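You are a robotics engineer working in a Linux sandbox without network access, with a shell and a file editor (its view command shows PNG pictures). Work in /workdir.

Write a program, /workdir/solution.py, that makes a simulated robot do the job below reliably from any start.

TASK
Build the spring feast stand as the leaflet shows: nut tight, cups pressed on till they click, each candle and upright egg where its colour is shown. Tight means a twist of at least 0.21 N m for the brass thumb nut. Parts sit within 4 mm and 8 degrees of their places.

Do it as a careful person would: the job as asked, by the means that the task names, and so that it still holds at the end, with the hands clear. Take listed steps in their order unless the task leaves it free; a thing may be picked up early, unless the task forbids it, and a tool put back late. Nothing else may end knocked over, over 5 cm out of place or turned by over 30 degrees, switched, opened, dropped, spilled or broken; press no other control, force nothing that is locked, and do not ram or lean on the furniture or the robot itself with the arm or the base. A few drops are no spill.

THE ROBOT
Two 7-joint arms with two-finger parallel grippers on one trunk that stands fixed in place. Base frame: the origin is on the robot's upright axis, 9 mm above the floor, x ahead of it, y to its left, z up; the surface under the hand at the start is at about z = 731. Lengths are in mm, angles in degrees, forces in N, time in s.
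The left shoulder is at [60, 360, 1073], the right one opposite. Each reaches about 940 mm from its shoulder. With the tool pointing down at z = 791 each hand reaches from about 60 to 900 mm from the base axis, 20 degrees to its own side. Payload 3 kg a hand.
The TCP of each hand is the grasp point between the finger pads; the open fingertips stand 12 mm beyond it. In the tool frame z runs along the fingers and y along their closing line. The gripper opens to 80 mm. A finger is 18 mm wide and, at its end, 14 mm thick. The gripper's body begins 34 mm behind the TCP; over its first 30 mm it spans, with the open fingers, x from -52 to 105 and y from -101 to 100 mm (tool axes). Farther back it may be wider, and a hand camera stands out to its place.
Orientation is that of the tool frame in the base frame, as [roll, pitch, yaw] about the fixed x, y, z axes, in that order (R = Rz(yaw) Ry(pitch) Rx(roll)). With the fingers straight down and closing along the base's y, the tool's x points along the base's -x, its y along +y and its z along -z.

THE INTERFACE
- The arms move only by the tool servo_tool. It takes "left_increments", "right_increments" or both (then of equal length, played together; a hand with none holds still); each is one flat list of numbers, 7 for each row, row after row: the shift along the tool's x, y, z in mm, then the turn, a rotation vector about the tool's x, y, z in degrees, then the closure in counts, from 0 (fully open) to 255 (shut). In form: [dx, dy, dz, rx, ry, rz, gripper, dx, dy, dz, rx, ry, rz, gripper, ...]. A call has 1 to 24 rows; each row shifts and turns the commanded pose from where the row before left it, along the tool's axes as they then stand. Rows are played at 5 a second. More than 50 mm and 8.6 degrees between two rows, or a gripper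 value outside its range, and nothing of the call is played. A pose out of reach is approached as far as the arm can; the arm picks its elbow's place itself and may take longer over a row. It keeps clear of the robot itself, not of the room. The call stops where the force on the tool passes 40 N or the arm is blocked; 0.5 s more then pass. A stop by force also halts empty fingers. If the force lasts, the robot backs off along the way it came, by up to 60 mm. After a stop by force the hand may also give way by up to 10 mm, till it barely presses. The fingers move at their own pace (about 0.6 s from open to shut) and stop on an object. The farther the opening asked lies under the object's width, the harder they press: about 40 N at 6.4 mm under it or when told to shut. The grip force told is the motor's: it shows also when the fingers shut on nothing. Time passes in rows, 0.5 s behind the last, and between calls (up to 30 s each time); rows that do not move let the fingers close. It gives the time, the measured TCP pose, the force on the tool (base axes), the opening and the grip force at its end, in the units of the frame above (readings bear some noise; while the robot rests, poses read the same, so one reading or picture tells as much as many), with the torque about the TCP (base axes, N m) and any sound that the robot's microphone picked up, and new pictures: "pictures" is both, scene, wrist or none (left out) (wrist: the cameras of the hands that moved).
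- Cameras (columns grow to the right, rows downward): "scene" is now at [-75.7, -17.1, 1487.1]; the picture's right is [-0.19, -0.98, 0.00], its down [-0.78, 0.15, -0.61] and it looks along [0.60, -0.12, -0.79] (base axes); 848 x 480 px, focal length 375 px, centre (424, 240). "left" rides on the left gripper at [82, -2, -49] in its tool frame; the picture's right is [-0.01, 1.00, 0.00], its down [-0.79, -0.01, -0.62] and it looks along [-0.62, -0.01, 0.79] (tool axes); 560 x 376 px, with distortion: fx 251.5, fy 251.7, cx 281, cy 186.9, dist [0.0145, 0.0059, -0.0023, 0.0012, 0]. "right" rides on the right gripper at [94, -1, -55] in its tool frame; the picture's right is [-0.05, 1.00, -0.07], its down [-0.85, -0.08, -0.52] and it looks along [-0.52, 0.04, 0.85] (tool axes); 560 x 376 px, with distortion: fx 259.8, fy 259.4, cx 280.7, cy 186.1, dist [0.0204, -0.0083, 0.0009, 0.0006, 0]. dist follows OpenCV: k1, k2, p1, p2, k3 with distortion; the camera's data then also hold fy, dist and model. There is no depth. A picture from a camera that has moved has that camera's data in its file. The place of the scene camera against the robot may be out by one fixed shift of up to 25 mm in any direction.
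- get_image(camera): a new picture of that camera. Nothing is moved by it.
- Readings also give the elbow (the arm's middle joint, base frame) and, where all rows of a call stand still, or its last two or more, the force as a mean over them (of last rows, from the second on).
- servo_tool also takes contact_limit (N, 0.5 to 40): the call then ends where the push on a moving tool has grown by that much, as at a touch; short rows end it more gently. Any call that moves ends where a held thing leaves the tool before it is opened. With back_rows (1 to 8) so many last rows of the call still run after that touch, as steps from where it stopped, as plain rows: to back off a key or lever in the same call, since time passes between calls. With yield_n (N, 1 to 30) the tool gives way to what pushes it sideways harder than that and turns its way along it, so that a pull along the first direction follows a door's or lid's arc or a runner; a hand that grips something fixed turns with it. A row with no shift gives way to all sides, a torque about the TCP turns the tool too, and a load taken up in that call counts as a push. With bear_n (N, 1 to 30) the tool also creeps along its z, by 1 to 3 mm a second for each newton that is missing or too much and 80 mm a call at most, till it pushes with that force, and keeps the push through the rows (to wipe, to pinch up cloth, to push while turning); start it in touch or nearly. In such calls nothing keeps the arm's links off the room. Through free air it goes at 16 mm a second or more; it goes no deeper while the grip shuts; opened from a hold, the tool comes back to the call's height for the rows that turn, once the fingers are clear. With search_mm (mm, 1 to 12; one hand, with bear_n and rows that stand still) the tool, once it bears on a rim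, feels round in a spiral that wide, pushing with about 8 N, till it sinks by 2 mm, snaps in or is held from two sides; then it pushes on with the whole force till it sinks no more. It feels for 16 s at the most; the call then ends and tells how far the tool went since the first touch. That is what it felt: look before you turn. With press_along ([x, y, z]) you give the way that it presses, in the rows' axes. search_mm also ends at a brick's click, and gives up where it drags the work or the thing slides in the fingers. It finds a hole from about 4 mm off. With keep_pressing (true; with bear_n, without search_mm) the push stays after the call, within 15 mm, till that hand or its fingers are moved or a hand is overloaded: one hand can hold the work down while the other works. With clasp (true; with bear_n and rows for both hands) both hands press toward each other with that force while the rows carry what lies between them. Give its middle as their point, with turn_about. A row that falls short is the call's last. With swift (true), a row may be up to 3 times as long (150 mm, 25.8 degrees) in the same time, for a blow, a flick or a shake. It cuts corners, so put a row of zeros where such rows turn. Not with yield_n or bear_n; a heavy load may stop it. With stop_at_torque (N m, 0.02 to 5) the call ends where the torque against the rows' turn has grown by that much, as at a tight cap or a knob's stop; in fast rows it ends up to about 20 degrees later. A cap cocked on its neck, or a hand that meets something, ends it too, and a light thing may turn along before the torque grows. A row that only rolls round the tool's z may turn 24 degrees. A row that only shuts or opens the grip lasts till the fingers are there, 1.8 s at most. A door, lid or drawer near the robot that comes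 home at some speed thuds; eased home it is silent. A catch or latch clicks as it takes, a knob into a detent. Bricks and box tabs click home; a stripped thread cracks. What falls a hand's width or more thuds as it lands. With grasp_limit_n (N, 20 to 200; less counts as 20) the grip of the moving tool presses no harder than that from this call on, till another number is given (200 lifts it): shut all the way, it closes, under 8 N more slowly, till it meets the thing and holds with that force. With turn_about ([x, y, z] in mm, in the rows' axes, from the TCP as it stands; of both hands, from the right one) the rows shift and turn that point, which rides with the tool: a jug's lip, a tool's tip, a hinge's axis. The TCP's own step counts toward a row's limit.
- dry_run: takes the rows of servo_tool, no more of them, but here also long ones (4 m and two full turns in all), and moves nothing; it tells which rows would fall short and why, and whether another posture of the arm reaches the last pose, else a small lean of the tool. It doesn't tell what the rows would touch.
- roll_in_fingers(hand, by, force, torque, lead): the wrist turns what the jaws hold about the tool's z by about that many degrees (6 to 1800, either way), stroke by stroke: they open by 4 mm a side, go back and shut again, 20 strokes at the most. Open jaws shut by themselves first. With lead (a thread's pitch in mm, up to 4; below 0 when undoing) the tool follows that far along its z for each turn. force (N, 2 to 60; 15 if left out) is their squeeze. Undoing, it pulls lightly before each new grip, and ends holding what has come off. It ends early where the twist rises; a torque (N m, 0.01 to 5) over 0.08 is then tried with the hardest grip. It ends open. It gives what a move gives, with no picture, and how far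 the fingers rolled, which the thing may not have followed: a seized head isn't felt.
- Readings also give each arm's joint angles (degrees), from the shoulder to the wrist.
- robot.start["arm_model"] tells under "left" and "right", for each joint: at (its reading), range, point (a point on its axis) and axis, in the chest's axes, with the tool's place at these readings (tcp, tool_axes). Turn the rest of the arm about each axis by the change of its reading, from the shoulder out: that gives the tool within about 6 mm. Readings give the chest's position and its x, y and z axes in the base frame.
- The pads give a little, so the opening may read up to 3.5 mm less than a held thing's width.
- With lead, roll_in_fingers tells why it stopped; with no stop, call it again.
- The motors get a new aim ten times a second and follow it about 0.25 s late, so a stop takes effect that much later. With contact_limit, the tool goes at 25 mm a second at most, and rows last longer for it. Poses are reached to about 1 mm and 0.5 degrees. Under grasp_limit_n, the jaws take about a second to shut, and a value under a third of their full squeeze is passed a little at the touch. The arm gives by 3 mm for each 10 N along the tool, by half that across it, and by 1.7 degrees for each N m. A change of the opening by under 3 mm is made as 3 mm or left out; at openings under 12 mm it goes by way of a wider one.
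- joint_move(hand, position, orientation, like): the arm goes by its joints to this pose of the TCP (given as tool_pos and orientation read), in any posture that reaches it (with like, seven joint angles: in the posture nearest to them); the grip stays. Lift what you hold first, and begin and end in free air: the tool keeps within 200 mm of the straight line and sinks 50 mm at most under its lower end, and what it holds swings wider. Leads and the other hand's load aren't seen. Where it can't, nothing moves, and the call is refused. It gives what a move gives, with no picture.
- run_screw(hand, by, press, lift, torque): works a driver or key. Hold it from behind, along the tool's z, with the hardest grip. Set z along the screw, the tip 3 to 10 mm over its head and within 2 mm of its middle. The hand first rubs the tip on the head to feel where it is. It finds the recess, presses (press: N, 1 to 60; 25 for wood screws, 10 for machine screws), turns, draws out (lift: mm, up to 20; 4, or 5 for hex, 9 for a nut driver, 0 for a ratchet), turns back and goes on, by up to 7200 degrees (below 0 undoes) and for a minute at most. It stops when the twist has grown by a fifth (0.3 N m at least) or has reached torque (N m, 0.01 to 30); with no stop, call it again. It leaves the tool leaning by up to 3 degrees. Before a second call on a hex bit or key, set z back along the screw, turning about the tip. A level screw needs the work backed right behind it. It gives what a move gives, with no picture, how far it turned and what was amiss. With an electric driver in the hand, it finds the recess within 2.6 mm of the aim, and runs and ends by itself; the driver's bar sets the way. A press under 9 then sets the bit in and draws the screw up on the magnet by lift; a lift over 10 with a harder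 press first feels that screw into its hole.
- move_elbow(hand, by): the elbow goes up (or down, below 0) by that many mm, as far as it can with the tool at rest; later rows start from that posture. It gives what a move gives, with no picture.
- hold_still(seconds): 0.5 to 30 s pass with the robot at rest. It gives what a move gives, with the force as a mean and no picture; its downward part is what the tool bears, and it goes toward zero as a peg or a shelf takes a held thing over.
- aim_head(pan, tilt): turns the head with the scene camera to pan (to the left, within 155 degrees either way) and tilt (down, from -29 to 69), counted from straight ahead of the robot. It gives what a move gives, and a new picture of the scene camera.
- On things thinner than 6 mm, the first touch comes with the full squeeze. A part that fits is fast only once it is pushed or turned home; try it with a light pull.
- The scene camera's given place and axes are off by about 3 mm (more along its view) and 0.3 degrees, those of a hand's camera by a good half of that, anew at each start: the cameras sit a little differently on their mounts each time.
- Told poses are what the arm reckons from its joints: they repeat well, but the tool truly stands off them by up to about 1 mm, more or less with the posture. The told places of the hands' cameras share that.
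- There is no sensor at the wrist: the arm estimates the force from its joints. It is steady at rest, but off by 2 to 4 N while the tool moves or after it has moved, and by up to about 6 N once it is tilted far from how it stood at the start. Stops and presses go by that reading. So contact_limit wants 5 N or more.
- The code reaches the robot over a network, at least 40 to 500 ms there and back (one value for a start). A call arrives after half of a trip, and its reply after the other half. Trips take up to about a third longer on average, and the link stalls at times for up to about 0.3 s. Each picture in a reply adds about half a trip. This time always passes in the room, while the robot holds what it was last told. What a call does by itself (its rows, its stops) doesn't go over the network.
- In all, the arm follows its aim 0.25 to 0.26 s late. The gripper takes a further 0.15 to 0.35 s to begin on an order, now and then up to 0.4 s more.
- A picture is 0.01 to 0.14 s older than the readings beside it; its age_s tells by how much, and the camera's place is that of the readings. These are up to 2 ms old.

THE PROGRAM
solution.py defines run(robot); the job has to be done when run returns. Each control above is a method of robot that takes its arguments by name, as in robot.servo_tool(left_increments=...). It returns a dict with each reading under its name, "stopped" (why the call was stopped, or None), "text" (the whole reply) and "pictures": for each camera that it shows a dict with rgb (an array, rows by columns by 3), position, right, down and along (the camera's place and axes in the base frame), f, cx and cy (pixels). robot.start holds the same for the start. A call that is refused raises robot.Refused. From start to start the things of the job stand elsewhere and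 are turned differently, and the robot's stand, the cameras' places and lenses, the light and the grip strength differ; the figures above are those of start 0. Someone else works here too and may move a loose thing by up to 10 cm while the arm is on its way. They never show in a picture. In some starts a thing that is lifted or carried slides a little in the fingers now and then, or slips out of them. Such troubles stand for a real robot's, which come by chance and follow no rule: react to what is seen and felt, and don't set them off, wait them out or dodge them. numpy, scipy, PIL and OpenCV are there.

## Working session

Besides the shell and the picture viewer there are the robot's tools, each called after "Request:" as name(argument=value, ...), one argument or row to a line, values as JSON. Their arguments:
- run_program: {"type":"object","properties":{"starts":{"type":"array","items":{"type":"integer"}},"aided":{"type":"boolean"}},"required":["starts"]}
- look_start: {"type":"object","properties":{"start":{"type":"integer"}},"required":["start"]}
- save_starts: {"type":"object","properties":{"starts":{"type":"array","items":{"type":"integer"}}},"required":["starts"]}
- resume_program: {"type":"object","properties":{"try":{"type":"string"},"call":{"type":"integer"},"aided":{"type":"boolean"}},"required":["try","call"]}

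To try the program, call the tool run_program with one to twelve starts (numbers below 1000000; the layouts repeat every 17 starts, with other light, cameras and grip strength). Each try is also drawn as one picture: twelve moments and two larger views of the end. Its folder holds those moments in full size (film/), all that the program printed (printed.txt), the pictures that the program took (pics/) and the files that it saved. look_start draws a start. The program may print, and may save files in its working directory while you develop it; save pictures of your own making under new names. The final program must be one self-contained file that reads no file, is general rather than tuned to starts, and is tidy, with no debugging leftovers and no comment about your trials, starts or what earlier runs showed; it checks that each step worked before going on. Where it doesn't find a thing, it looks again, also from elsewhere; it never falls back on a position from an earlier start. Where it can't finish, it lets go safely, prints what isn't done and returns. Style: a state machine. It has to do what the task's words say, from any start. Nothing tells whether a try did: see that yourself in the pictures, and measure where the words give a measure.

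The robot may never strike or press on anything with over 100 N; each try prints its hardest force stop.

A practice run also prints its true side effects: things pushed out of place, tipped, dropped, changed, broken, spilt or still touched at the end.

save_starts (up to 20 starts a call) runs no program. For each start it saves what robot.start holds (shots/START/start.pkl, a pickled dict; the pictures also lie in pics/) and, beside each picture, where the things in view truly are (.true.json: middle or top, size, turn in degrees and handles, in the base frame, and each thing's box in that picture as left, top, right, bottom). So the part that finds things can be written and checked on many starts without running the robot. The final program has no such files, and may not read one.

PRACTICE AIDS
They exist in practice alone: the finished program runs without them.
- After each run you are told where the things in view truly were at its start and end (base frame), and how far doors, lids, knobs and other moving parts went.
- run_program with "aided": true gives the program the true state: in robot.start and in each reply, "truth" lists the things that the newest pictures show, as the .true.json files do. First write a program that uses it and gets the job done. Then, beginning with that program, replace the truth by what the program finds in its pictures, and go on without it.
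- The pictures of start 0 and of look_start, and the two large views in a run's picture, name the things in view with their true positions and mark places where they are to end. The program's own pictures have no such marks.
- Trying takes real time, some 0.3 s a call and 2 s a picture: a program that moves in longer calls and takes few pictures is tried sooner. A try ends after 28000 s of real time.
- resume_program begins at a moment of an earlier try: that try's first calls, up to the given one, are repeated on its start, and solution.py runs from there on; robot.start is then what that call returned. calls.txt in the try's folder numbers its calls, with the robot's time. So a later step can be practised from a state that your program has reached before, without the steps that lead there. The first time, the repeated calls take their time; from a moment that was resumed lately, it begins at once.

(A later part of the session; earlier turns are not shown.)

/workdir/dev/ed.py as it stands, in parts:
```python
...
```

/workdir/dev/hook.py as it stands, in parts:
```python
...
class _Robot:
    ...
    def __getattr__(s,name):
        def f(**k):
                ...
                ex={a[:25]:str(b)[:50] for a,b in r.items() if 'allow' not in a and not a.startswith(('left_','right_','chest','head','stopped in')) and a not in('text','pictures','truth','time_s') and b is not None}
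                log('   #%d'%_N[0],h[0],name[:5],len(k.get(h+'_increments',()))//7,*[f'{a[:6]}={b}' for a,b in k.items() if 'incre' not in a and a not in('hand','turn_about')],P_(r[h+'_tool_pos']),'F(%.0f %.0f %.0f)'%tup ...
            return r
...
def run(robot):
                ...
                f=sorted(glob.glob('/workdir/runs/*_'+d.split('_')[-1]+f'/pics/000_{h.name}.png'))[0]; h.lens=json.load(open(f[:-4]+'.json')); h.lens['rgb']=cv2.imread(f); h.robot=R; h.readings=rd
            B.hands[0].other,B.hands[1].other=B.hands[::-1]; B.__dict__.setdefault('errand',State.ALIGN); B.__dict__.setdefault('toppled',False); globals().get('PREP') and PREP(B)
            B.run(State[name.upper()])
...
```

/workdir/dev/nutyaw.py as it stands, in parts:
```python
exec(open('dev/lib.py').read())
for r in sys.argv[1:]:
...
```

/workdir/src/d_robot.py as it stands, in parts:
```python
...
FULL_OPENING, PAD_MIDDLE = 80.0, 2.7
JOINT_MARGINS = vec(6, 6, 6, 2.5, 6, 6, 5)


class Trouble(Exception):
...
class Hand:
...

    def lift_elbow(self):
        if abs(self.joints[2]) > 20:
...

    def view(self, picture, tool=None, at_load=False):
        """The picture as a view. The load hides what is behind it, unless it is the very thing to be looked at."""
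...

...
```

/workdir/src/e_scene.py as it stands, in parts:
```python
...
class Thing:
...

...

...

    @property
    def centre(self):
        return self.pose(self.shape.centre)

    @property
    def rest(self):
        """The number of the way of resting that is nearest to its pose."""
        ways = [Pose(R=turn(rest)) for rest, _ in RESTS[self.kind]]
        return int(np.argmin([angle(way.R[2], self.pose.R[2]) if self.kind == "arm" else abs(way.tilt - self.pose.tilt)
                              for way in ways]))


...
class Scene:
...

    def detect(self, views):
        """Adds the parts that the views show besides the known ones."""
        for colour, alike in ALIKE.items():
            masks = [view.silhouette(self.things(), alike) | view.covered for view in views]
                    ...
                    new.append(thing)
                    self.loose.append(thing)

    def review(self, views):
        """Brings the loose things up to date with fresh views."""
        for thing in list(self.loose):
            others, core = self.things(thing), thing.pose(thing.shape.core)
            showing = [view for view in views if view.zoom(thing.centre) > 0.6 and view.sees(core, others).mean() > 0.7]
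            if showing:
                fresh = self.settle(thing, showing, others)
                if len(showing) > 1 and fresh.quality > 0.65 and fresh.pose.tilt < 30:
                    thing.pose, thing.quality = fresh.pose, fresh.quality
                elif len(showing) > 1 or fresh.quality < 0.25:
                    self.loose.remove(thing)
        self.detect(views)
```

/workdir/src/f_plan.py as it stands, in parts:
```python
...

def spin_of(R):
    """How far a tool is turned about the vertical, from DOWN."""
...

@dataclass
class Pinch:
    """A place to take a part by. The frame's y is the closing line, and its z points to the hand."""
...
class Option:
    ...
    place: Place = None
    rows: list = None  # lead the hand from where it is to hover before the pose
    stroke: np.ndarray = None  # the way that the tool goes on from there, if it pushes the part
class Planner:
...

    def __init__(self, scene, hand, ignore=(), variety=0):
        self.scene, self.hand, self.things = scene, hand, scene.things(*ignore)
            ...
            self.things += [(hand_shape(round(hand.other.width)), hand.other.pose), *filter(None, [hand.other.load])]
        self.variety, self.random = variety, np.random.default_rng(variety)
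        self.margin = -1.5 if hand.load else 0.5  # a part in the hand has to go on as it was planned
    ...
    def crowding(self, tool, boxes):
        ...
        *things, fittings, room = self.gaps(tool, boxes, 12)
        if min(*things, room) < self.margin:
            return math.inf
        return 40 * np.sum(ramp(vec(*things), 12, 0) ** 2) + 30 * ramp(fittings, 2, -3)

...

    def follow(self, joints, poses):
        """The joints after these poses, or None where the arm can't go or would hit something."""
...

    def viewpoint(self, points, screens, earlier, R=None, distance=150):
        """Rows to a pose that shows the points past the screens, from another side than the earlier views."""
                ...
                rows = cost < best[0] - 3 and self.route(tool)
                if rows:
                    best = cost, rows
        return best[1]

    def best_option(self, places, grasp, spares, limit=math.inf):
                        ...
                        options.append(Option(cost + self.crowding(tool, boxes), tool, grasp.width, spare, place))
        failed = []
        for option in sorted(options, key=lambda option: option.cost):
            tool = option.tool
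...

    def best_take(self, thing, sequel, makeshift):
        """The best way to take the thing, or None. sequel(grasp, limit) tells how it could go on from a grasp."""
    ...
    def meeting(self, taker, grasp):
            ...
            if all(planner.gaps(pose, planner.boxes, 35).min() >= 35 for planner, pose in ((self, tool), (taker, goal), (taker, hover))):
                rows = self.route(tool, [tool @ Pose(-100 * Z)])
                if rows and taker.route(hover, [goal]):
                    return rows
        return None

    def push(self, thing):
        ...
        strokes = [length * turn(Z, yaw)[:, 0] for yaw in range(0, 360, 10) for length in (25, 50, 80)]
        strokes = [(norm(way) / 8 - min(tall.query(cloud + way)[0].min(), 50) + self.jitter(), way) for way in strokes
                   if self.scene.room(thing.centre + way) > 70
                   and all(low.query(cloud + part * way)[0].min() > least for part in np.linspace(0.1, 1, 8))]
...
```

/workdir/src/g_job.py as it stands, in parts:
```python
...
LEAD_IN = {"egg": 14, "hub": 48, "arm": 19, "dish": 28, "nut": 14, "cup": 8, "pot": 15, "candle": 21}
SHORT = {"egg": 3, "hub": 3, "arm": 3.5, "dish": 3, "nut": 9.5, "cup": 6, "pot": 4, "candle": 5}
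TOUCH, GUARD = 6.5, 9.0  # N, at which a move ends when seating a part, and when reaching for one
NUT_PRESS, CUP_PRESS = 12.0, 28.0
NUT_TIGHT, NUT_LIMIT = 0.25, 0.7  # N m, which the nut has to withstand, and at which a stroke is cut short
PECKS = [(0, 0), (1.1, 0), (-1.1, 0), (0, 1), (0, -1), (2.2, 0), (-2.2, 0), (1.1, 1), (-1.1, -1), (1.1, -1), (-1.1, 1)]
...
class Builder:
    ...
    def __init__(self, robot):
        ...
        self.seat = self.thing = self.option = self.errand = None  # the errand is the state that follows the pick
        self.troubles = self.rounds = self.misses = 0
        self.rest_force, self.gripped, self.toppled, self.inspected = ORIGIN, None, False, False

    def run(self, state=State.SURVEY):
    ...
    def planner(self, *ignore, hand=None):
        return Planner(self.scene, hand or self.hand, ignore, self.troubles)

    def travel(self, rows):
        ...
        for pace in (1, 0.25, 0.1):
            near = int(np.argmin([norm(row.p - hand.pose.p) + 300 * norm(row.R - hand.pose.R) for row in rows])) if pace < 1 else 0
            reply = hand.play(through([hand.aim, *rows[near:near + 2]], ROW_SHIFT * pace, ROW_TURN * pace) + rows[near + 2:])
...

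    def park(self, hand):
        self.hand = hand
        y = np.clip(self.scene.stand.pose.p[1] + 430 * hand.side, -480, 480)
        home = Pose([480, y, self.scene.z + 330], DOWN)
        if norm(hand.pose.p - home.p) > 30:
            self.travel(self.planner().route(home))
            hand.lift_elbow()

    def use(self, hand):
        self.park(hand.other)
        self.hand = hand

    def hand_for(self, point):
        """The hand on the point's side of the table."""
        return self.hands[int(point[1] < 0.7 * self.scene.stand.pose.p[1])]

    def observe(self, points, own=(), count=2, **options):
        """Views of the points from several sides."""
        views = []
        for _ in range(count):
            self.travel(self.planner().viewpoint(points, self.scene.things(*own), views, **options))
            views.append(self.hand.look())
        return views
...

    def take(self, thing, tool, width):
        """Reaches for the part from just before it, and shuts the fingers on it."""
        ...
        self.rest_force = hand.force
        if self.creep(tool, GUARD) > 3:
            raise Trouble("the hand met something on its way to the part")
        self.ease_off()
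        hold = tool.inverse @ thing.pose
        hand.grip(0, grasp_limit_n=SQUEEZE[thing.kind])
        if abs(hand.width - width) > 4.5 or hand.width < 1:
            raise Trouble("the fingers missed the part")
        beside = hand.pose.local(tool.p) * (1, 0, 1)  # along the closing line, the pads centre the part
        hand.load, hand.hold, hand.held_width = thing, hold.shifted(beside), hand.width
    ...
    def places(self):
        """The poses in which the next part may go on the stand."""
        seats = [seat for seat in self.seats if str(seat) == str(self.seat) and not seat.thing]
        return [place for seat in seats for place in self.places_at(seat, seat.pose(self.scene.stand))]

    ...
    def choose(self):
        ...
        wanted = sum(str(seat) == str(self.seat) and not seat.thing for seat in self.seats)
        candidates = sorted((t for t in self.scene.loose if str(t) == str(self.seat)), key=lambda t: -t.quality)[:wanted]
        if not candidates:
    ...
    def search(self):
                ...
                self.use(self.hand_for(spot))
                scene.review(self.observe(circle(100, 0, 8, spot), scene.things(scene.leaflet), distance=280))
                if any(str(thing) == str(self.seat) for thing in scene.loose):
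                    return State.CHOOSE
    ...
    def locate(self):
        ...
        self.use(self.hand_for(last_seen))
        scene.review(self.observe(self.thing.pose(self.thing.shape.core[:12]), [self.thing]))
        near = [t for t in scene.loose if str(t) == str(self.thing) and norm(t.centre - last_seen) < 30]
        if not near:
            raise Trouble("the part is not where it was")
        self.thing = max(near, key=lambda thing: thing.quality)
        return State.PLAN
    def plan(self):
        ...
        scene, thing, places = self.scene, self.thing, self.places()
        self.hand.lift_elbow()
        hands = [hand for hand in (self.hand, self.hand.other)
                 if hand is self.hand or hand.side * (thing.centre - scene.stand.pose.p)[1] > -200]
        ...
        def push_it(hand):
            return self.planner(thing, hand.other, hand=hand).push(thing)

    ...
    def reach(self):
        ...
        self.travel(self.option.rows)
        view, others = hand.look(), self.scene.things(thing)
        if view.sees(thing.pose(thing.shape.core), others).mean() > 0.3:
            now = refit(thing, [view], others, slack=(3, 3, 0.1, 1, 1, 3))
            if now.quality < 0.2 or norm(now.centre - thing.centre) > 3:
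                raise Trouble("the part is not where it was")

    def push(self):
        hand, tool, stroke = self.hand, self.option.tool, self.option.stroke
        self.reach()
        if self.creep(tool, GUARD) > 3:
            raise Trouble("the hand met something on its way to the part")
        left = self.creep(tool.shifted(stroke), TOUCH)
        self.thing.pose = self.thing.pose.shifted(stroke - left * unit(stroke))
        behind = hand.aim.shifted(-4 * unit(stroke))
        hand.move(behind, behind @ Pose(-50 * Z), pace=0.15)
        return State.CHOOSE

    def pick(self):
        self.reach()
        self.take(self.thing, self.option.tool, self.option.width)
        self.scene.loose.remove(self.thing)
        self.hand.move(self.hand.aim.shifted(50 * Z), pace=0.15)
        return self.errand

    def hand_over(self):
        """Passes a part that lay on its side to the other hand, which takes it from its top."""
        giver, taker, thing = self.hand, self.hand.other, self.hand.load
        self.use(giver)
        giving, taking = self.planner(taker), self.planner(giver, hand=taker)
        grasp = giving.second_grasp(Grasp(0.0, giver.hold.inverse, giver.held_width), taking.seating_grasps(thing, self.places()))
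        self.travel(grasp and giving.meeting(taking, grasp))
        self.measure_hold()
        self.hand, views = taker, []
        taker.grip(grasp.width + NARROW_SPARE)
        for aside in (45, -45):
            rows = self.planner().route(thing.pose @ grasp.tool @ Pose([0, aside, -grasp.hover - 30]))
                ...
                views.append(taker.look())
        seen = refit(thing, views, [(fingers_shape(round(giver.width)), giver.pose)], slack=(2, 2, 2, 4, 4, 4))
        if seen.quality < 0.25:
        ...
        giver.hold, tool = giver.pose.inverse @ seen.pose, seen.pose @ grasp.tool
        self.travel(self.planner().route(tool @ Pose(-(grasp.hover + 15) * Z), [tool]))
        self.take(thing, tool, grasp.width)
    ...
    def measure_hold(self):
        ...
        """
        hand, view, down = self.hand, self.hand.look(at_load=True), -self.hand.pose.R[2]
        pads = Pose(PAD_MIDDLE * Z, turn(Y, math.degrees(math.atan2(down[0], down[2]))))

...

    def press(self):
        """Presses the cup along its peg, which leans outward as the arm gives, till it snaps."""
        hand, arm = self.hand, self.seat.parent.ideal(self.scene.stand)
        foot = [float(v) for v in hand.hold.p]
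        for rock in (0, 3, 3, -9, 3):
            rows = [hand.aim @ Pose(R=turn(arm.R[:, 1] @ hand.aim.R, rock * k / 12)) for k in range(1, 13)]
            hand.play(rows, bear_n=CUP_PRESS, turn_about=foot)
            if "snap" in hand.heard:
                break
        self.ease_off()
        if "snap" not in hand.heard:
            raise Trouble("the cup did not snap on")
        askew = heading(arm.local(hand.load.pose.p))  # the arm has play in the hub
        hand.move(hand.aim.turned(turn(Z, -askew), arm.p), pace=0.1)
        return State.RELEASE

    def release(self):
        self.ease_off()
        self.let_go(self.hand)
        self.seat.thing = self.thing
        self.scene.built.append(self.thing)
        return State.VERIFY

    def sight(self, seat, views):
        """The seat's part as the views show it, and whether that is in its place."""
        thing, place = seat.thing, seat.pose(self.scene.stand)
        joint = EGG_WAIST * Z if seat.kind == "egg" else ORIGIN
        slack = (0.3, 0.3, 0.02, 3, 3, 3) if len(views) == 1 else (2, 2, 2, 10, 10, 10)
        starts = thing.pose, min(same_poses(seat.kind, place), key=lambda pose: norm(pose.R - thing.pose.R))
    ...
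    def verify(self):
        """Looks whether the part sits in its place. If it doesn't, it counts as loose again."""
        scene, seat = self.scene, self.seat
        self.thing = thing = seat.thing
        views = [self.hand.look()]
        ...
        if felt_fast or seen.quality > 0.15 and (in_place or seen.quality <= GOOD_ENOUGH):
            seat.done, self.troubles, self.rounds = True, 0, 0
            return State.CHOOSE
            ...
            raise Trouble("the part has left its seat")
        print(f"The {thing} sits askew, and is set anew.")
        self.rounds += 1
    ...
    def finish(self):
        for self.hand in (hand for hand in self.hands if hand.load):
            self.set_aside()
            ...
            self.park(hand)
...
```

View /workdir/v/a.png

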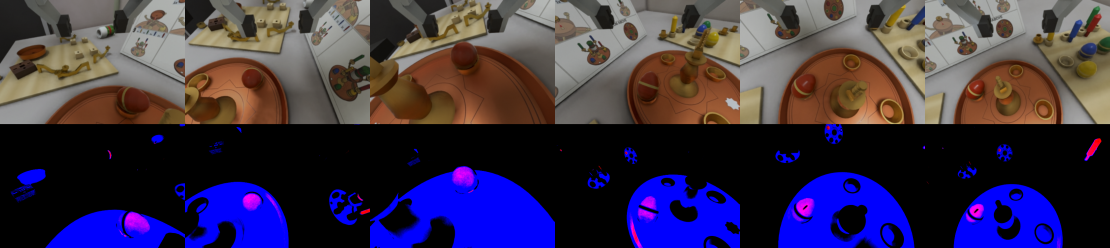

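```bash
cd /workdir && cp -r src /tmp/src_ctx5 && python3 - <<'E'
exec(open('dev/ed.py').read())
R,S,P,J='src/d_robot.py','src/e_scene.py','src/f_plan.py','src/g_job.py'
# ---- robot
between(R,"    def lift_elbow(self):","    def view(self, picture",'''    @property
    def crooked(self):
        """Whether the elbow has drifted far to one side."""
        return abs(self.joints[2]) > 40

    def straighten(self, position):
        """Goes by the joints to a position in free air, fingers down and elbow up."""
        self.call("joint_move", hand=self.name, position=position.tolist(), orientation=[180.0, 0.0, 180.0], like=EASY_POSTURE)

''')
sub(R,"JOINT_MARGINS = vec(6, 6, 6, 2.5, 6, 6, 5)\n","JOINT_MARGINS = vec(6, 6, 6, 2.5, 6, 6, 5)\nEASY_POSTURE = [0.0, -20.0, 0.0, 140.0, 0.0, 60.0, 0.0]\n")
# ---- scene
sub(S,'''    def detect(self, views):
        """Adds the parts that the views show besides the known ones."""
        for colour, alike in ALIKE.items():''','''    def detect(self, views, colours=ALIKE):
        """Adds the parts that the views show besides the known ones. Of two in the same place, the likelier stays."""
        for colour, alike in colours.items():''')
sub(S,'''                    self.loose.append(thing)

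    def review(self, views):
        """Brings the loose things up to date with fresh views."""''','''                    self.loose.append(thing)
        solid = sorted((thing for thing in self.loose if thing.kind != "dish"), key=lambda thing: thing.quality)
        for weak, strong in itertools.combinations(solid, 2):
            if weak in self.loose and max(weak.share_in(strong), strong.share_in(weak)) > 0.2:
                self.loose.remove(weak)

    def named(self, name):
        """The loose things of this colour and kind, the likeliest first."""
        return sorted((thing for thing in self.loose if str(thing) == str(name)), key=lambda thing: -thing.quality)

    def review(self, views, sought):
        """Brings the loose things up to date with fresh views."""''')
sub(S,'''                    self.loose.remove(thing)
        self.detect(views)''','''                    self.loose.remove(thing)
        self.detect(views)
        if sought.colour == "red" and not self.named(sought):
            self.detect(views, {"red": ("red",)})  # it may lie on the copper tray''')
sub(S,'''    @property
    def rest(self):''','''    def share_in(self, other):
        return other.shape.contains(other.pose.local(self.pose(self.shape.core))).mean()

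    @property
    def rest(self):''')
# ---- planner
sub(P,'''@dataclass
class Option:''','''class Route(list):
    """Rows for the tool, with a cost for how awkward they are for the arm."""
    cost = 0.0


@dataclass
class Option:''')
sub(P,"    rows: list = None  # lead","    rows: Route = None  # lead")
between(P,"    def __init__(self, scene, hand, ignore=(), variety=0):","        self.variety, self.random",'''    def __init__(self, scene, hand, ignore=(), variety=0, bumps=(), other_at=None):
        """bumps are poses on the way to which the tool met something; other_at is where the other hand is going to be."""
        self.scene, self.hand, self.things, self.bumps = scene, hand, scene.things(*ignore), bumps
        if hand.other not in ignore:
            other, tool = hand.other, other_at or hand.other.pose
            self.things += [(hand_shape(round(other.width)), tool), *([(other.load.shape, tool @ other.hold)] if other.load else [])]
''')
sub(P,'''        if min(*things, room) < self.margin:
            return math.inf
        return 40 * np.sum(ramp(vec(*things), 12, 0) ** 2) + 30 * ramp(fittings, 2, -3)''','''        bumps = sum(unlike(tool, bump) < 15 for bump in self.bumps)
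        if min(*things, room) < self.margin or bumps > 1 or fittings < -4 - self.variety:
            return math.inf
        return 40 * np.sum(ramp(vec(*things), 12, 0) ** 2) + 30 * ramp(fittings, 2, -3) + 45 * bumps''')
sub(P,'''def spin_of(R):''','''def unlike(a, b):
    """How much two poses differ, with 2 mm counted as a degree."""
    return norm(turn_vector(a.R.T @ b.R)) + norm(a.p - b.p) / 2


def spin_of(R):''')
between(P,"    def follow(self, joints, poses):","    def viewpoint(",'''    def elbow_room(self, joints):
        balls = self.hand.linkage.forearm(joints)
        return min(norm(balls[:, None] - self.cells, axis=2).min() - 10, balls[:, 2].min() - self.scene.z,
                   self.scene.room(balls, 1000).min() + WALL_GAP / 2)

    def follow(self, rows, onward=()):
        """The rows as a route; None where the arm can't go along them and onward, or would hit something."""
        postures = [self.hand.joints]
        least = min(LINK_RADIUS, self.elbow_room(postures[0]) - 3)
        for pose in [*rows, *onward][::-2][::-1]:
            postures.append(self.hand.linkage.solve(postures[-1], pose))
            if postures[-1] is None or self.elbow_room(postures[-1]) < least:
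                return None
        route, angles = Route(rows), np.abs(postures)
        route.cost = (40 * ramp(angles[:, 2].max() - max(angles[0, 2], 35), 0, 60) + 15 * ramp(angles[1:, 3].max(), 157, 170)
                      + 30 * ramp(np.abs(np.diff(postures, axis=0)).max(), 28, 60))
        return route

    def line(self, goal, then=()):
        """The straight route to the goal, or None."""
        rows = between(self.hand.aim, goal, 15, ROW_TURN)
        free = all(self.gaps(pose, self.boxes, 6).min() > 4 for pose in rows)
        return self.follow(rows, through([goal, *then], ROW_SHIFT, ROW_TURN)) if free else None

    def route(self, goal, then=(), boxes=None):
        """The route up, over everything and down to the goal, from where the arm can go on to the further poses; or None."""
        start, boxes, routes = self.hand.aim, boxes or self.boxes, []
        onward = through([goal, *then], ROW_SHIFT, ROW_TURN)
        corners = box_corners(boxes)
        for bow, long_way in ((0, False), (130, False), (0, True), (130, True)):
            if routes and (long_way or routes[-1].cost < 10):
                break
            across = [start, *glide(start, goal, long_way, bow)]
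            lowest = max(self.scene.z + CARRY_HEIGHT - (corners @ pose.R[2]).min() for pose in across)
            for height in lowest + np.arange(0, 280, 25):
                raised = [self.eased(pose.shifted(max(height - pose.p[2], 0) * Z)) for pose in across]
                if all(self.gaps(pose, boxes, 24).min() >= 24 for pose in raised):
                    break
            up, down = (between(a, b, 30, ROW_TURN) for a, b in ((start, raised[0]), (raised[-1], goal)))
            route = self.follow(up + through(raised, ROW_SHIFT, ROW_TURN) + down, onward)
            if route and all(self.gaps(pose, boxes, 3).min() > self.margin + 1.5 for pose in route[len(up):]):
                route.cost += bow / 30
                routes.append(route)
        return min(routes, key=lambda route: route.cost, default=None)

''')
sub(P,'''                if rows:
                    best = cost, rows
''','''                if rows and cost + rows.cost < best[0]:
                    best = cost + rows.cost, rows
''')
between(P,"        failed = []\n","    def best_take(",'''        best, tried = None, []
        for option in sorted(options, key=lambda option: option.cost):
            tool = option.tool
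            if option.cost + 3 * bool(best) >= limit or len(tried) > 6:
                break
            if all(unlike(tool, other) > 25 for other in tried):
                tried.append(tool)
                rows = self.route(tool @ Pose(-grasp.hover * Z), [tool, tool.shifted(50 * Z)], hand_boxes(grasp.width + option.spare))
                if rows and option.cost + rows.cost < limit:
                    limit = option.cost + rows.cost
                    best = replace(option, cost=limit, rows=rows)
        return best

''')
sub(P,'''                rows = self.route(tool, [tool @ Pose(-100 * Z)])
                if rows and taker.route(hover, [goal]):
                    return rows''','''                rows = self.route(tool, [tool @ Pose(-100 * Z)])
                leeway = [goal @ Pose(R=turn(Z, by)) for by in (10, -10)]
                if rows and taker.route(hover, leeway) and Planner(scene, hand.other, other_at=tool).route(hover, leeway):
                    return rows''')
sub(P,'''        strokes = [(norm(way) / 8 - min(tall.query(cloud + way)[0].min(), 50) + self.jitter(), way) for way in strokes
                   if self.scene.room(thing.centre + way) > 70''','''        outward = flat(thing.centre - self.hand.linkage.points[0])
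        strokes = [(norm(way) / 8 - min(tall.query(cloud + way)[0].min(), 50) + max(abs(norm(outward + way) - 520), 150) / 2
                    + self.jitter(), way) for way in strokes if self.scene.room(thing.centre + way) > 70''')
# ---- job
sub(J,'SHORT = {"egg": 3,','SHORT = {"egg": 7,')
sub(J,"NUT_PRESS, CUP_PRESS = 12.0, 28.0\n","NUT_PRESS = 12.0\nCUP_PRESSES = [(10, 0), (20, 0), (27, 0), (30, 0), (30, -3), (30, 3), (30, -6), (30, 0)]  # N, and degrees of rocking\n")
sub(J,"        self.troubles = self.rounds = self.misses = 0\n","        self.troubles = self.rounds = self.misses = 0\n        self.bumps = []\n")
sub(J,"ignore, self.troubles)","ignore, self.troubles, self.bumps)")
sub(J,"np.argmin([norm(row.p - hand.pose.p) + 300 * norm(row.R - hand.pose.R) for row in rows])","np.argmin([unlike(row, hand.pose) for row in rows])")
between(J,"    def park(self, hand):","    def hand_for(",'''    def park(self, hand):
        """Takes the hand up and out of the way, and sets its elbow right."""
        self.hand = hand
        y = np.clip(self.scene.stand.pose.p[1] + 430 * hand.side, -480, 480)
        home = Pose([480, y, self.scene.z + 330], DOWN)
        if unlike(hand.pose, home) > 15:
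            rows = self.planner().route(home)
            if rows:
                self.travel(rows)
            elif self.creep(Pose([*hand.aim.p[:2], home.p[2] + 40], hand.aim.R), 2 * GUARD) > 80:
                raise Trouble("the hand can't get clear")
        if hand.crooked or unlike(hand.pose, home) > 15:
            with suppress(self.robot.Refused):
                hand.straighten(home.p)

    def use(self, hand):
        self.park(hand.other)
        if hand.crooked:
            self.park(hand)
        self.hand = hand

''')
sub(J,'''        if self.creep(tool, GUARD) > 3:
            raise Trouble("the hand met something on its way to the part")
        self.ease_off()
        hold =''','''        self.close_in(tool)
        self.ease_off()
        hold =''')
sub(J,'''    def take(self, thing, tool, width):''','''    def close_in(self, tool):
        if self.creep(tool, GUARD) > 3:
            self.bumps.append(tool)
            raise Trouble("the hand met something on its way to the part")

    def take(self, thing, tool, width):''')
sub(J,'''        if abs(hand.width - width) > 4.5 or hand.width < 1:
''','''        if abs(hand.width - width) > 4.5 or hand.width < 1:
            self.bumps.append(tool)
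''')
sub(J,"if str(seat) == str(self.seat) and not seat.thing]\n        return [place","if str(seat) == str(self.seat) and (seat is self.seat or not seat.thing)]\n        return [place")
sub(J,"        candidates = sorted((t for t in self.scene.loose if str(t) == str(self.seat)), key=lambda t: -t.quality)[:wanted]","        candidates = self.scene.named(self.seat)[:wanted]")
sub(J,'''scene.things(scene.leaflet), distance=280))
                if any(str(thing) == str(self.seat) for thing in scene.loose):''','''scene.things(scene.leaflet), distance=280), self.seat)
                if scene.named(self.seat):''')
sub(J,'''[self.thing]))
        near = [t for t in scene.loose if str(t) == str(self.thing) and norm(t.centre - last_seen) < 30]''','''[self.thing]), self.thing)
        near = [thing for thing in scene.named(self.thing) if norm(thing.centre - last_seen) < 30]''')
sub(J,"        self.thing = max(near, key=lambda thing: thing.quality)","        self.thing = near[0]")
sub(J,"        self.hand.lift_elbow()\n","        self.use(self.hand)\n")
between(J,'''        view, others = hand.look(), self.scene.things(thing)
        if view.sees''',"    def hand_over(",'''        view, others = hand.look(), self.scene.things(thing)
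        if view.sees(thing.pose(thing.shape.core), others).mean() > 0.3:
            now = refit(thing, [view], others, slack=(3, 3, 0.1, 1, 1, 3))
            shift = flat(now.centre - thing.centre) * (now.quality > 0.2)
            if norm(shift) > 4 or now.quality <= 0.2 and thing in self.scene.loose:
                raise Trouble("the part is not where it was")
            shift *= ramp(now.quality, 0.3, 0.5) * (0.4 + 0.6 * ramp(norm(shift), 1.5, 3))  # a small one is mostly noise
            thing.pose, self.option.tool = thing.pose.shifted(shift), self.option.tool.shifted(shift)

    def push(self):
        self.reach()
        hand, tool, stroke = self.hand, self.option.tool, self.option.stroke
        self.close_in(tool)
        left = self.creep(tool.shifted(stroke), TOUCH)
        self.thing.pose = self.thing.pose.shifted(stroke - left * unit(stroke))
        behind = hand.aim.shifted(-4 * unit(stroke))
        hand.move(behind, behind @ Pose(-50 * Z), pace=0.15)
        return State.CHOOSE

    def pick(self):
        self.reach()
        self.take(self.thing, self.option.tool, self.option.width)
        if self.thing is self.seat.thing:
            self.unseat()
        self.scene.loose.remove(self.thing)
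        self.hand.move(self.hand.aim.shifted(50 * Z), pace=0.15)
        return self.errand

    def unseat(self):
        self.scene.built.remove(self.seat.thing)
        self.scene.loose.append(self.seat.thing)
        self.seat.thing = None

''')
between(J,"        for aside in (45, -45):","        seen = refit(thing, views, [(fingers",'''        before = thing.pose @ grasp.tool @ Pose(-(grasp.hover + 30) * Z)
        self.travel(self.planner().route(before, [thing.pose @ grasp.tool]))
        for aside in (45, -45, 0):
            rows = self.planner().line(before @ Pose(aside * Y))
            if rows:
                self.travel(rows)
                views.append(taker.look())
''')
sub(J,"self.travel(self.planner().route(tool @ Pose(-(grasp.hover + 15) * Z), [tool]))","self.travel(self.planner().line(tool @ Pose(-(grasp.hover + 10) * Z)))")
sub(J,'''        hand, view, down = self.hand, self.hand.look(at_load=True), -self.hand.pose.R[2]
''','''        if self.hand.load.kind == "egg":  # too round to be judged in one view, and its ring centres it
            return False
        hand, view, down = self.hand, self.hand.look(at_load=True), -self.hand.pose.R[2]
''')
between(J,"    def press(self):","    def release(self):",'''    def press(self):
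        """Presses the cup along its peg till it snaps. The arm gives under the press, and the hand leans with it."""
        hand, arm = self.hand, self.seat.parent.ideal(self.scene.stand)
        touch, pivot = hand.pose, arm(vec(-6, 0, -9))
        lever = norm(flat(hand.load.pose.p - pivot))

        def bear(force, sag):
            leant = touch.turned(turn(arm.R[:, 1], sag), pivot)
            leant = leant.shifted((hand.aim.p[2] - leant.p[2]) * Z)
            rows = between(hand.aim, leant, 1.5, 1.5)
            hand.play(rows + [leant] * max(7 - len(rows), 3), bear_n=force, keep_pressing=True)

        sags = {}
        for force, rock in CUP_PRESSES:
            sag = max(math.degrees((touch.p[2] - hand.pose.p[2] - 1.5) / lever), 0)
            bear(force, sags.setdefault(force, sag) if force < 30 else sag + rock)
            if "snap" in hand.heard:
                break
        if sags.get(20, 0) > 2:
            bear(10, sags[20])
        bear(4, 0)
        if "snap" not in hand.heard:
            raise Trouble("the cup did not snap on")
        askew = heading(arm.local(hand.load.pose.p))  # the arm has play in the hub
        hand.move(hand.aim.turned(turn(Z, -askew), arm.p), pace=0.1)
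        return State.RELEASE

''')
between(J,'''        """Looks whether the part sits in its place. If it doesn't''',"        scene, seat = self.scene, self.seat\n        self.thing = thing",'''        """Looks whether the part sits in its place. If it doesn't, it is taken up again."""
''')
between(J,"            seat.done, self.troubles, self.rounds = True, 0, 0","        print(f\"The {thing} sits askew",'''            seat.done, self.troubles, self.rounds, self.bumps = True, 0, 0, []
            return State.CHOOSE
        if seen.quality <= GOOD_ENOUGH:
            self.unseat()
            raise Trouble("the part has left its seat")
''')
sub('dev/hook.py',"B.__dict__.setdefault('toppled',False);","B.__dict__.setdefault('bumps',[]);")
sub('dev/lib.py',"B.__dict__.setdefault('toppled',False);","B.__dict__.setdefault('toppled',False); B.__dict__.setdefault('bumps',[]);")
E
grep -n "'  hold'" dev/hook.py | cut -c1-400; cat dev/t11.py | head -40 | cut -c1-200
```

```text
62:    log('  hold',h.load,'ref',ref.n,'q',*['%.2f'%t.quality for t in _Q],'prior',e0,*(['SLID',P_(h.hold(h.load.shape.centre)-old(h.load.shape.centre)),'r%.1f'%turn_vector(h.hold.R@old.R.T)[1],'now',_true(h.load,T.R)] if r else [])); return r
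"""offline: plan for lying parts + hand-over"""
import sys; sys.path.insert(0,'/workdir/dev')
from lib import *
def goto(h,rows):
    j=h.joints
    for r in rows:
        k=h.linkage.solve(j,r); j=j if k is None else k
    h.readings[h.name+'_joint angles']=j; h.readings[h.name+'_tool_pos']=r.p; h.readings[h.name+'_orientation']=Rotation.from_matrix(r.R).as_euler('xyz',True); h.aim=h.pose
    if h.load: h.load.pose=h.pose@h.hold
Builder.travel=lambda s,rows: goto(s.hand,rows or 1/0)
Hand.lift_elbow=lambda s:None
def trial(B,t):
    B.thing=t; B.seat=next(s for s in B.seats if str(s)==str(t) and not s.thing); t0=time.time()
    try: r=B.plan()
    except Trouble as e: return print(t,'FAIL %.0fs'%(time.time()-t0))
    o=B.option; h=B.hand; out=f'{B.thing} t{t.pose.tilt:.0f} {r.name} {B.errand and B.errand.name} {h.name[0]} cost {o.cost:.0f} lean {180-o.tool.tilt:.0f} at {t.pose.local(o.tool.p).round()} w{o.widt
    if B.errand is State.HAND_OVER:
        t0=time.time(); h.load,h.hold,h.held_width=t,o.tool.inverse@t.pose,o.width; h.readings[h.name+'_gripper_width']=o.width; B.scene.loose.remove(t); goto(h,o.rows+[o.tool,o.tool.shifted(50*Z)])
        giving,taking=B.planner(h.other),B.planner(h,hand=h.other)
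        g=giving.second_grasp(Grasp(0.0,h.hold.inverse,h.held_width),taking.seating_grasps(t,B.places())); rows=g and giving.meeting(taking,g)
        if rows:
            goto(h,rows); rel=h.hold@g.tool; B.hand=h.other; h.readings[h.other.name+'_gripper_width']=g.width+10
            ok=[]
            for off in ([0,45,-g.hover-30],[0,-45,-g.hover-30],[0,0,-g.hover-15]):
                rr=B.planner().route(t.pose@g.tool@Pose(off)); ok.append(rr and len(rr)); rr and goto(h.other,rr)
            out+=f' | g2 {g.cost:.0f} lean {180-g.tool.tilt:.0f} ang {rel.tilt:.0f} gap {hands_gap(rel,(o.width,g.width)):.0f} at {(h.pose.p-B.scene.z*Z).round()} n{len(rows)} {ok} {time.time()-t0:.0f
        else: out+=f' | NO MEETING {bool(g)}'
    print(out,flush=True)
def lay(B,name,k,spot,yaw):
    t=next(t for t in B.scene.loose if name in str(t)); t.pose=resting(t.shape,turn(Z,yaw)@turn(RESTS[t.kind][k][0]),vec(*spot,B.scene.z)); return t
if __name__=='__main__':
    B=state('020s26',240); trial(B,B.thing)
    for name,k,n in (('egg',1,30),('cup',1,420)):
        B=state('020s29',n); B.hand=B.hands[0]; trial(B,lay(B,name,k,(760,400),40))
```

```bash
cd /workdir && python3 - <<'E'
exec(open('dev/ed.py').read())
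J='src/g_job.py'
sub(J,"            return self.planner(thing, hand.other, hand=hand).push(thing)","            return thing in scene.loose and self.planner(thing, hand.other, hand=hand).push(thing)")
sub(J,'''        for self.hand in (hand for hand in self.hands if hand.load):
            self.set_aside()
''','''        for hand in (hand for hand in self.hands if hand.load):
            try:
                self.hand = hand
                self.set_aside()
            except Trouble:
                self.hand = hand
                self.creep(Pose([*hand.aim.p[:2], self.scene.z], hand.aim.R), TOUCH)
                self.let_go(hand)
''')
between('dev/t11.py',"            for off in","            out+=",'''            bf=t.pose@g.tool@Pose(-(g.hover+30)*Z); rr=B.planner().route(bf,[t.pose@g.tool]); ok.append(rr and len(rr)); rr and goto(h.other,rr)
            for off in ([0,45,0],[0,-45,0],[0,0,0],[0,0,20]):
                rr=B.planner().line(bf@Pose(off)); ok.append(rr and len(rr)); rr and goto(h.other,rr)
''')
sub('dev/t11.py',"Hand.lift_elbow=lambda s:None","def _st(h,p): h.readings[h.name+'_joint angles']=vec(*EASY_POSTURE); goto(h,[Pose(p,DOWN)]*2)\nHand.straighten=_st")
between('dev/t11.py',"    B=state('020s26',240)",None,"    for a in sys.argv[1:]:\n        r,n=a.split(':'); B=state(r,int(n)); print(B.file[-20:],end=' '); trial(B,B.thing)\n")
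E
ls runs/022_start43/state02[2-3]*plan.pkl runs/022_start33/state*plan.pkl | xargs -n1 basename | tr '\n' ' '; python3 dev/t11.py 022s43:231 022s33:33 022s33:49 022s33:136 022s34:234 022s36:62; ./mk "RESUME='/workdir/runs/022_start43/state0473_press.pkl'
def PREP(B): B.robot.aim_head(pan=150,tilt=0)"
```

```text
state0033_plan.pkl state0049_plan.pkl state0067_plan.pkl state0136_plan.pkl state0147_plan.pkl state0155_plan.pkl state0166_plan.pkl state0177_plan.pkl state0188_plan.pkl state0199_plan.pkl state0210_plan.pkl state0216_plan.pkl state0222_plan.pkl state0230_plan.pkl state0241_plan.pkl state0252_plan.pkl state0231_plan.pkl 3/state0231_plan.pkl arm t90 PICK HAND_OVER l cost 150 lean 11 at [76. -8.  7.] w20  3s | g2 143 lean 0 ang 90 gap 12 at [500. 240. 170.] n54 [31, 3, 6, 3, 2] 4s
3/state0033_plan.pkl blue candle t100 PICK SET_ASIDE r cost 2 lean 0 at [-40.  59. -53.] w19  25s
3/state0049_plan.pkl red egg t99 PICK SET_ASIDE r cost 172 lean 21 at [-3. -0. 20.] w37  15s
3/state0136_plan.pkl Traceback (most recent call last):
  File "/workdir/dev/t11.py", line 35, in <module>
    r,n=a.split(':'); B=state(r,int(n)); print(B.file[-20:],end=' '); trial(B,B.thing)
                                                                      ~~~~~^^^^^^^^^^^
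  File "/workdir/dev/t11.py", line 15, in trial
    try: r=B.plan()
           ~~~~~~^^
  File "/workdir/src/g_job.py", line 312, in plan
    self.use(self.hand)
    ~~~~~~~~^^^^^^^^^^^
  File "/workdir/src/g_job.py", line 139, in use
    self.park(hand)
    ~~~~~~~~~^^^^^^
  File "/workdir/src/g_job.py", line 133, in park
    with suppress(self.robot.Refused):
                  ^^^^^^^^^^
AttributeError: 'Builder' object has no attribute 'robot'
```

Request:
resume_program(
  try="022_start43",
  call=473,
  aided=true,
)

```text
start 43: the program ran to its end; ended at 1466 s after 247 calls; force stops 0; side effects: none; picture: runs/027_start43/film.png
truly, at the start (base frame, mm): copper feast stand middle [540.0, -142.0, 800.0], turned -82.0 degrees; walnut hub block middle [441.0, 178.0, 757.0], turned 76.0 degrees; copper top dish middle [489.0, 277.0, 760.0], turned -125.0 degrees; ribboned wheat pot middle [503.0, 63.0, 788.0], turned 0.0 degrees; brass candle arm middle [713.0, -23.0, 752.0], turned -66.0 degrees; red feast candle middle [595.0, -382.0, 787.0], turned 43.0 degrees; red wooden egg middle [398.0, -570.0, 763.0], turned -136.0 degrees; brass candle arm middle [674.0, 57.0, 745.0], turned -171.0 degrees; blue feast candle middle [602.0, -346.0, 787.0], turned 162.0 degrees; blue wooden egg middle [679.0, -366.0, 763.0], turned -85.0 degrees; brass candle arm middle [815.0, 235.0, 752.0], turned 135.0 degrees; green feast candle middle [557.0, -476.0, 787.0], turned 65.0 degrees; green wooden egg middle [504.0, -392.0, 773.0], turned -124.0 degrees; brass candle arm middle [365.0, 27.0, 752.0], turned -89.0 degrees; yellow feast candle middle [542.0, -540.0, 787.0], turned 32.0 degrees; yellow wooden egg middle [493.0, -454.0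, 773.0], turned 121.0 degrees
truly, at the end (base frame, mm): copper feast stand middle [543.0, -142.0, 800.0], turned -82.0 degrees; copper top dish middle [543.0, -141.0, 849.0], turned -149.0 degrees; ribboned wheat pot middle [544.0, -142.0, 890.0], turned -1.0 degrees; brass candle arm middle [597.0, -133.0, 834.0], turned 8.0 degrees; red feast candle middle [556.0, -230.0, 894.0], turned 52.0 degrees; red wooden egg middle [590.0, -78.0, 770.0], turned -111.0 degrees; brass candle arm middle [535.0, -87.0, 834.0], turned 98.0 degrees; blue feast candle middle [632.0, -128.0, 894.0], turned 121.0 degrees; blue wooden egg middle [479.0, -94.0, 770.0], turned 141.0 degrees; brass candle arm middle [489.0, -149.0, 834.0], turned -172.0 degrees; green feast candle middle [530.0, -49.0, 894.0], turned 103.0 degrees; green wooden egg middle [495.0, -205.0, 770.0], turned -175.0 degrees; brass candle arm middle [551.0, -195.0, 834.0], turned -82.0 degrees; yellow feast candle middle [453.0, -155.0, 894.0], turned 102.0 degrees; yellow wooden egg middle [606.0, -189.0, 770.0], turned -172.0 degrees; brass candle cup middle [556.0, -229.0, 858.0], turned -103.0 degrees
The feast stand is built.
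```

```bash
cd /workdir; sed -i 's/^def trial(B,t):/class _R: Refused=KeyError\nBuilder.robot=_R\ndef trial(B,t):/' dev/t11.py; L=runs/027_start43/log.txt; grep 'bear\|^!!\|^  posture\|joint\|sight cup\|sight pot' $L | sed -E "s/\{'stop.*//; s/ M .*j7 -?[0-9]+//; s/keep_p=True//" | cut -c1-170; python3 dev/nutyaw.py 027_start43; python3 dev/t11.py 022s33:136 022s34:234 022s36:62; ./mk ""
```

```text
   #475 r servo 7 bear_n=10  (453.2 -154.3 858.1) F(-8 2 6) 
   #476 r servo 7 bear_n=20  (450.7 -153.9 851.3) F(-12 0 18) 
   #477 r servo 7 bear_n=27  (448.7 -155.1 848.4) F(-13 -2 25) {'heard': 'snap'}
   #478 r servo 7 bear_n=10  (450.5 -154.8 853.3) F(-4 1 8) 
   #479 r servo 7 bear_n=4  (452.5 -154.3 857.7) F(-4 1 4) 
  sight cup fit1 True q0.68 off (-0.0 0.6 0.0) ideal (0.9 -0.1 -2.2) tilt 6.1 err(-0.2 0.6 0.4) tilt 6/3 dyaw -0
   #486 r joint 0 positi=[480.0, -480.0, 1069.968495813388] orient=[180.0, 0.0, 180.0] like=[0.0, -20.0, 0.0, 140.0, 0.0, 60.0, 0.0] (479.7 -480.0 1069.9) F(-1 2 -0) 
   #506 r servo 7 bear_n=10  (636.0 -127.2 856.9) F(3 2 8) 
   #507 r servo 7 bear_n=20  (637.6 -126.4 851.3) F(4 1 18) 
   #508 r servo 7 bear_n=27  (639.3 -127.3 849.2) F(6 3 27) {'heard': 'snap'}
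   #509 r servo 7 bear_n=10  (636.7 -127.1 854.3) F(8 2 8) 
   #510 r servo 7 bear_n=4  (634.0 -127.0 858.3) F(6 3 3) 
  sight cup fit6 True q0.90 off (-0.7 0.6 -0.0) ideal (0.1 0.9 -3.3) tilt 1.7 err(0.0 0.7 -0.6) tilt 2/2 dyaw -0
   #534 r servo 7 bear_n=10  (530.1 -51.7 863.2) F(-2 4 8) 
   #535 r servo 7 bear_n=20  (530.4 -49.7 854.0) F(-2 7 17) 
   #536 r servo 8 bear_n=27  (531.0 -46.5 851.2) F(-2 8 26) {'heard': 'snap'}
   #537 r servo 10 bear_n=4  (528.8 -52.5 864.6) F(-1 8 6) 
  sight cup fit11 True q0.86 off (0.5 0.0 -3.1) ideal (1.0 0.1 -5.6) tilt 2.5 err(1.5 1.8 -2.9) tilt 2/2 dyaw 0
   #562 r servo 7 bear_n=10  (559.0 -231.6 858.9) F(-0 -6 7) 
   #563 r servo 7 bear_n=20  (559.2 -233.8 852.3) F(-0 -10 18) 
   #564 r servo 7 bear_n=27  (559.6 -235.4 849.0) F(1 -11 25) 
   #565 r servo 7 bear_n=30  (559.6 -236.7 848.4) F(0 -10 28) {'heard': 'snap'}
   #566 r servo 9 bear_n=10  (557.7 -233.5 857.7) F(1 -7 9) 
   #567 r servo 7 bear_n=4  (557.2 -230.3 864.1) F(0 -5 6) 
  sight cup fit16 True q0.83 off (-0.1 -0.8 -0.0) ideal (0.8 -0.7 -2.8) tilt 2.5 err(-0.4 0.2 -0.1) tilt 3/3 dyaw 0
  sight pot fit20 True q0.67 off (-0.3 -0.0 -1.7) ideal (-0.3 -0.0 -1.7) tilt 0.3 err(0.5 1.3 -1.1) tilt 0/0 dyaw -0
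!! The yellow candle sits askew, and is set anew.
  sight pot fit53 True q0.66 off (1.0 -1.0 -2.1) ideal (1.0 -1.0 -2.1) tilt 0.5 err(0.1 0.1 -1.4) tilt 0/0 dyaw 0
!! The feast stand is built.
027_start43 cup:157/58
3/state0136_plan.pkl red egg t99 PICK ALIGN r cost 94 lean 9 at [-4.  1. 22.] w37  10s
4/state0234_plan.pkl Traceback (most recent call last):
  File "/workdir/dev/t11.py", line 37, in <module>
    r,n=a.split(':'); B=state(r,int(n)); print(B.file[-20:],end=' '); trial(B,B.thing)
                                                                      ~~~~~^^^^^^^^^^^
  File "/workdir/dev/t11.py", line 17, in trial
    try: r=B.plan()
           ~~~~~~^^
  File "/workdir/src/g_job.py", line 312, in plan
    self.use(self.hand)
    ~~~~~~~~^^^^^^^^^^^
  File "/workdir/src/g_job.py", line 139, in use
    self.park(hand)
    ~~~~~~~~~^^^^^^
  File "/workdir/src/g_job.py", line 130, in park
    elif self.creep(Pose([*hand.aim.p[:2], home.p[2] + 40], hand.aim.R), 2 * GUARD) > 80:
         ~~~~~~~~~~^^^^^^^^^^^^^^^^^^^^^^^^^^^^^^^^^^^^^^^^^^^^^^^^^^^^^^^^^^^^^^^^
  File "/workdir/src/g_job.py", line 161, in creep
    self.hand.play(between(self.hand.aim, goal, 2.5, 2.0), contact_limit=limit)
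    ~~~~~~~~~~~~~~^^^^^^^^^^^^^^^^^^^^^^^^^^^^^^^^^^^^^^^^^^^^^^^^^^^^^^^^^^^^^
  File "/workdir/src/d_robot.py", line 115, in play
    reply = self.call("servo_tool", **{f"{self.name}_increments": increments}, **options)
  File "/workdir/src/d_robot.py", line 96, in call
    reply = getattr(self.robot, control)(**arguments)
                    ^^^^^^^^^^
AttributeError: 'Hand' object has no attribute 'robot'
```

```bash
cd /workdir && python3 - <<'E'
exec(open('dev/ed.py').read())
J='src/g_job.py'
sub(J,"(30, 0), (30, -3), (30, 3), (30, -6), (30, 0)]  # N, and degrees of rocking\n","(30, 0), (30, -3), (35, 0), (35, 3), (35, -5)]  # N, and degrees of rocking\nMOST_BEARING, GIVE = 30, 0.7  # a harder press is made by going deeper, by this many mm for each N\n")
sub(J,'''bear_n=force, keep_pressing=True)

        sags''','''bear_n=min(force, MOST_BEARING), keep_pressing=True)
            if force > MOST_BEARING:
                hand.play([hand.aim @ Pose(GIVE * (force - MOST_BEARING) * Z)] * 4)

        sags''')
sub(J,"if force < 30 else sag + rock","if force < MOST_BEARING else sag + rock")
sub('dev/hook.py',"a not in('hand','turn_about')","a not in('hand','turn_about','position','orientation','like','keep_pressing')")
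E
./mk ""; cat > dev/sum.sh <<'E'
#!/bin/bash
# dev/sum.sh RUN : troubles per start
cd /workdir; for r in runs/$1_*; do n=${r##*start}; echo "== $n L$((n%17)) calls $(wc -l < $r/calls.txt) jm $(grep -c ' joint ' $r/log.txt) post $(grep -c '^  posture' $r/log.txt) slid $(grep -c SLID $r/log.txt) $(grep -o '^SET_ASIDE\|^PUSH\|^HAND_OVER' $r/log.txt | sort | uniq -c | tr -s ' \n' ' ') $(grep '^  twist' $r/log.txt | tail -1) $(grep -o "'heard': '[^']*'" $r/log.txt | grep -v snap | sort | uniq -c | tr -s ' \n' ' ')"; grep '^!!\|Error' $r/log.txt | grep -v 'aim_head\|is built' | cut -c4-90 | uniq -c | head -${2:-10} | sed 's/^ *//'; done
E
chmod +x dev/sum.sh
```

```text
(no output)
```

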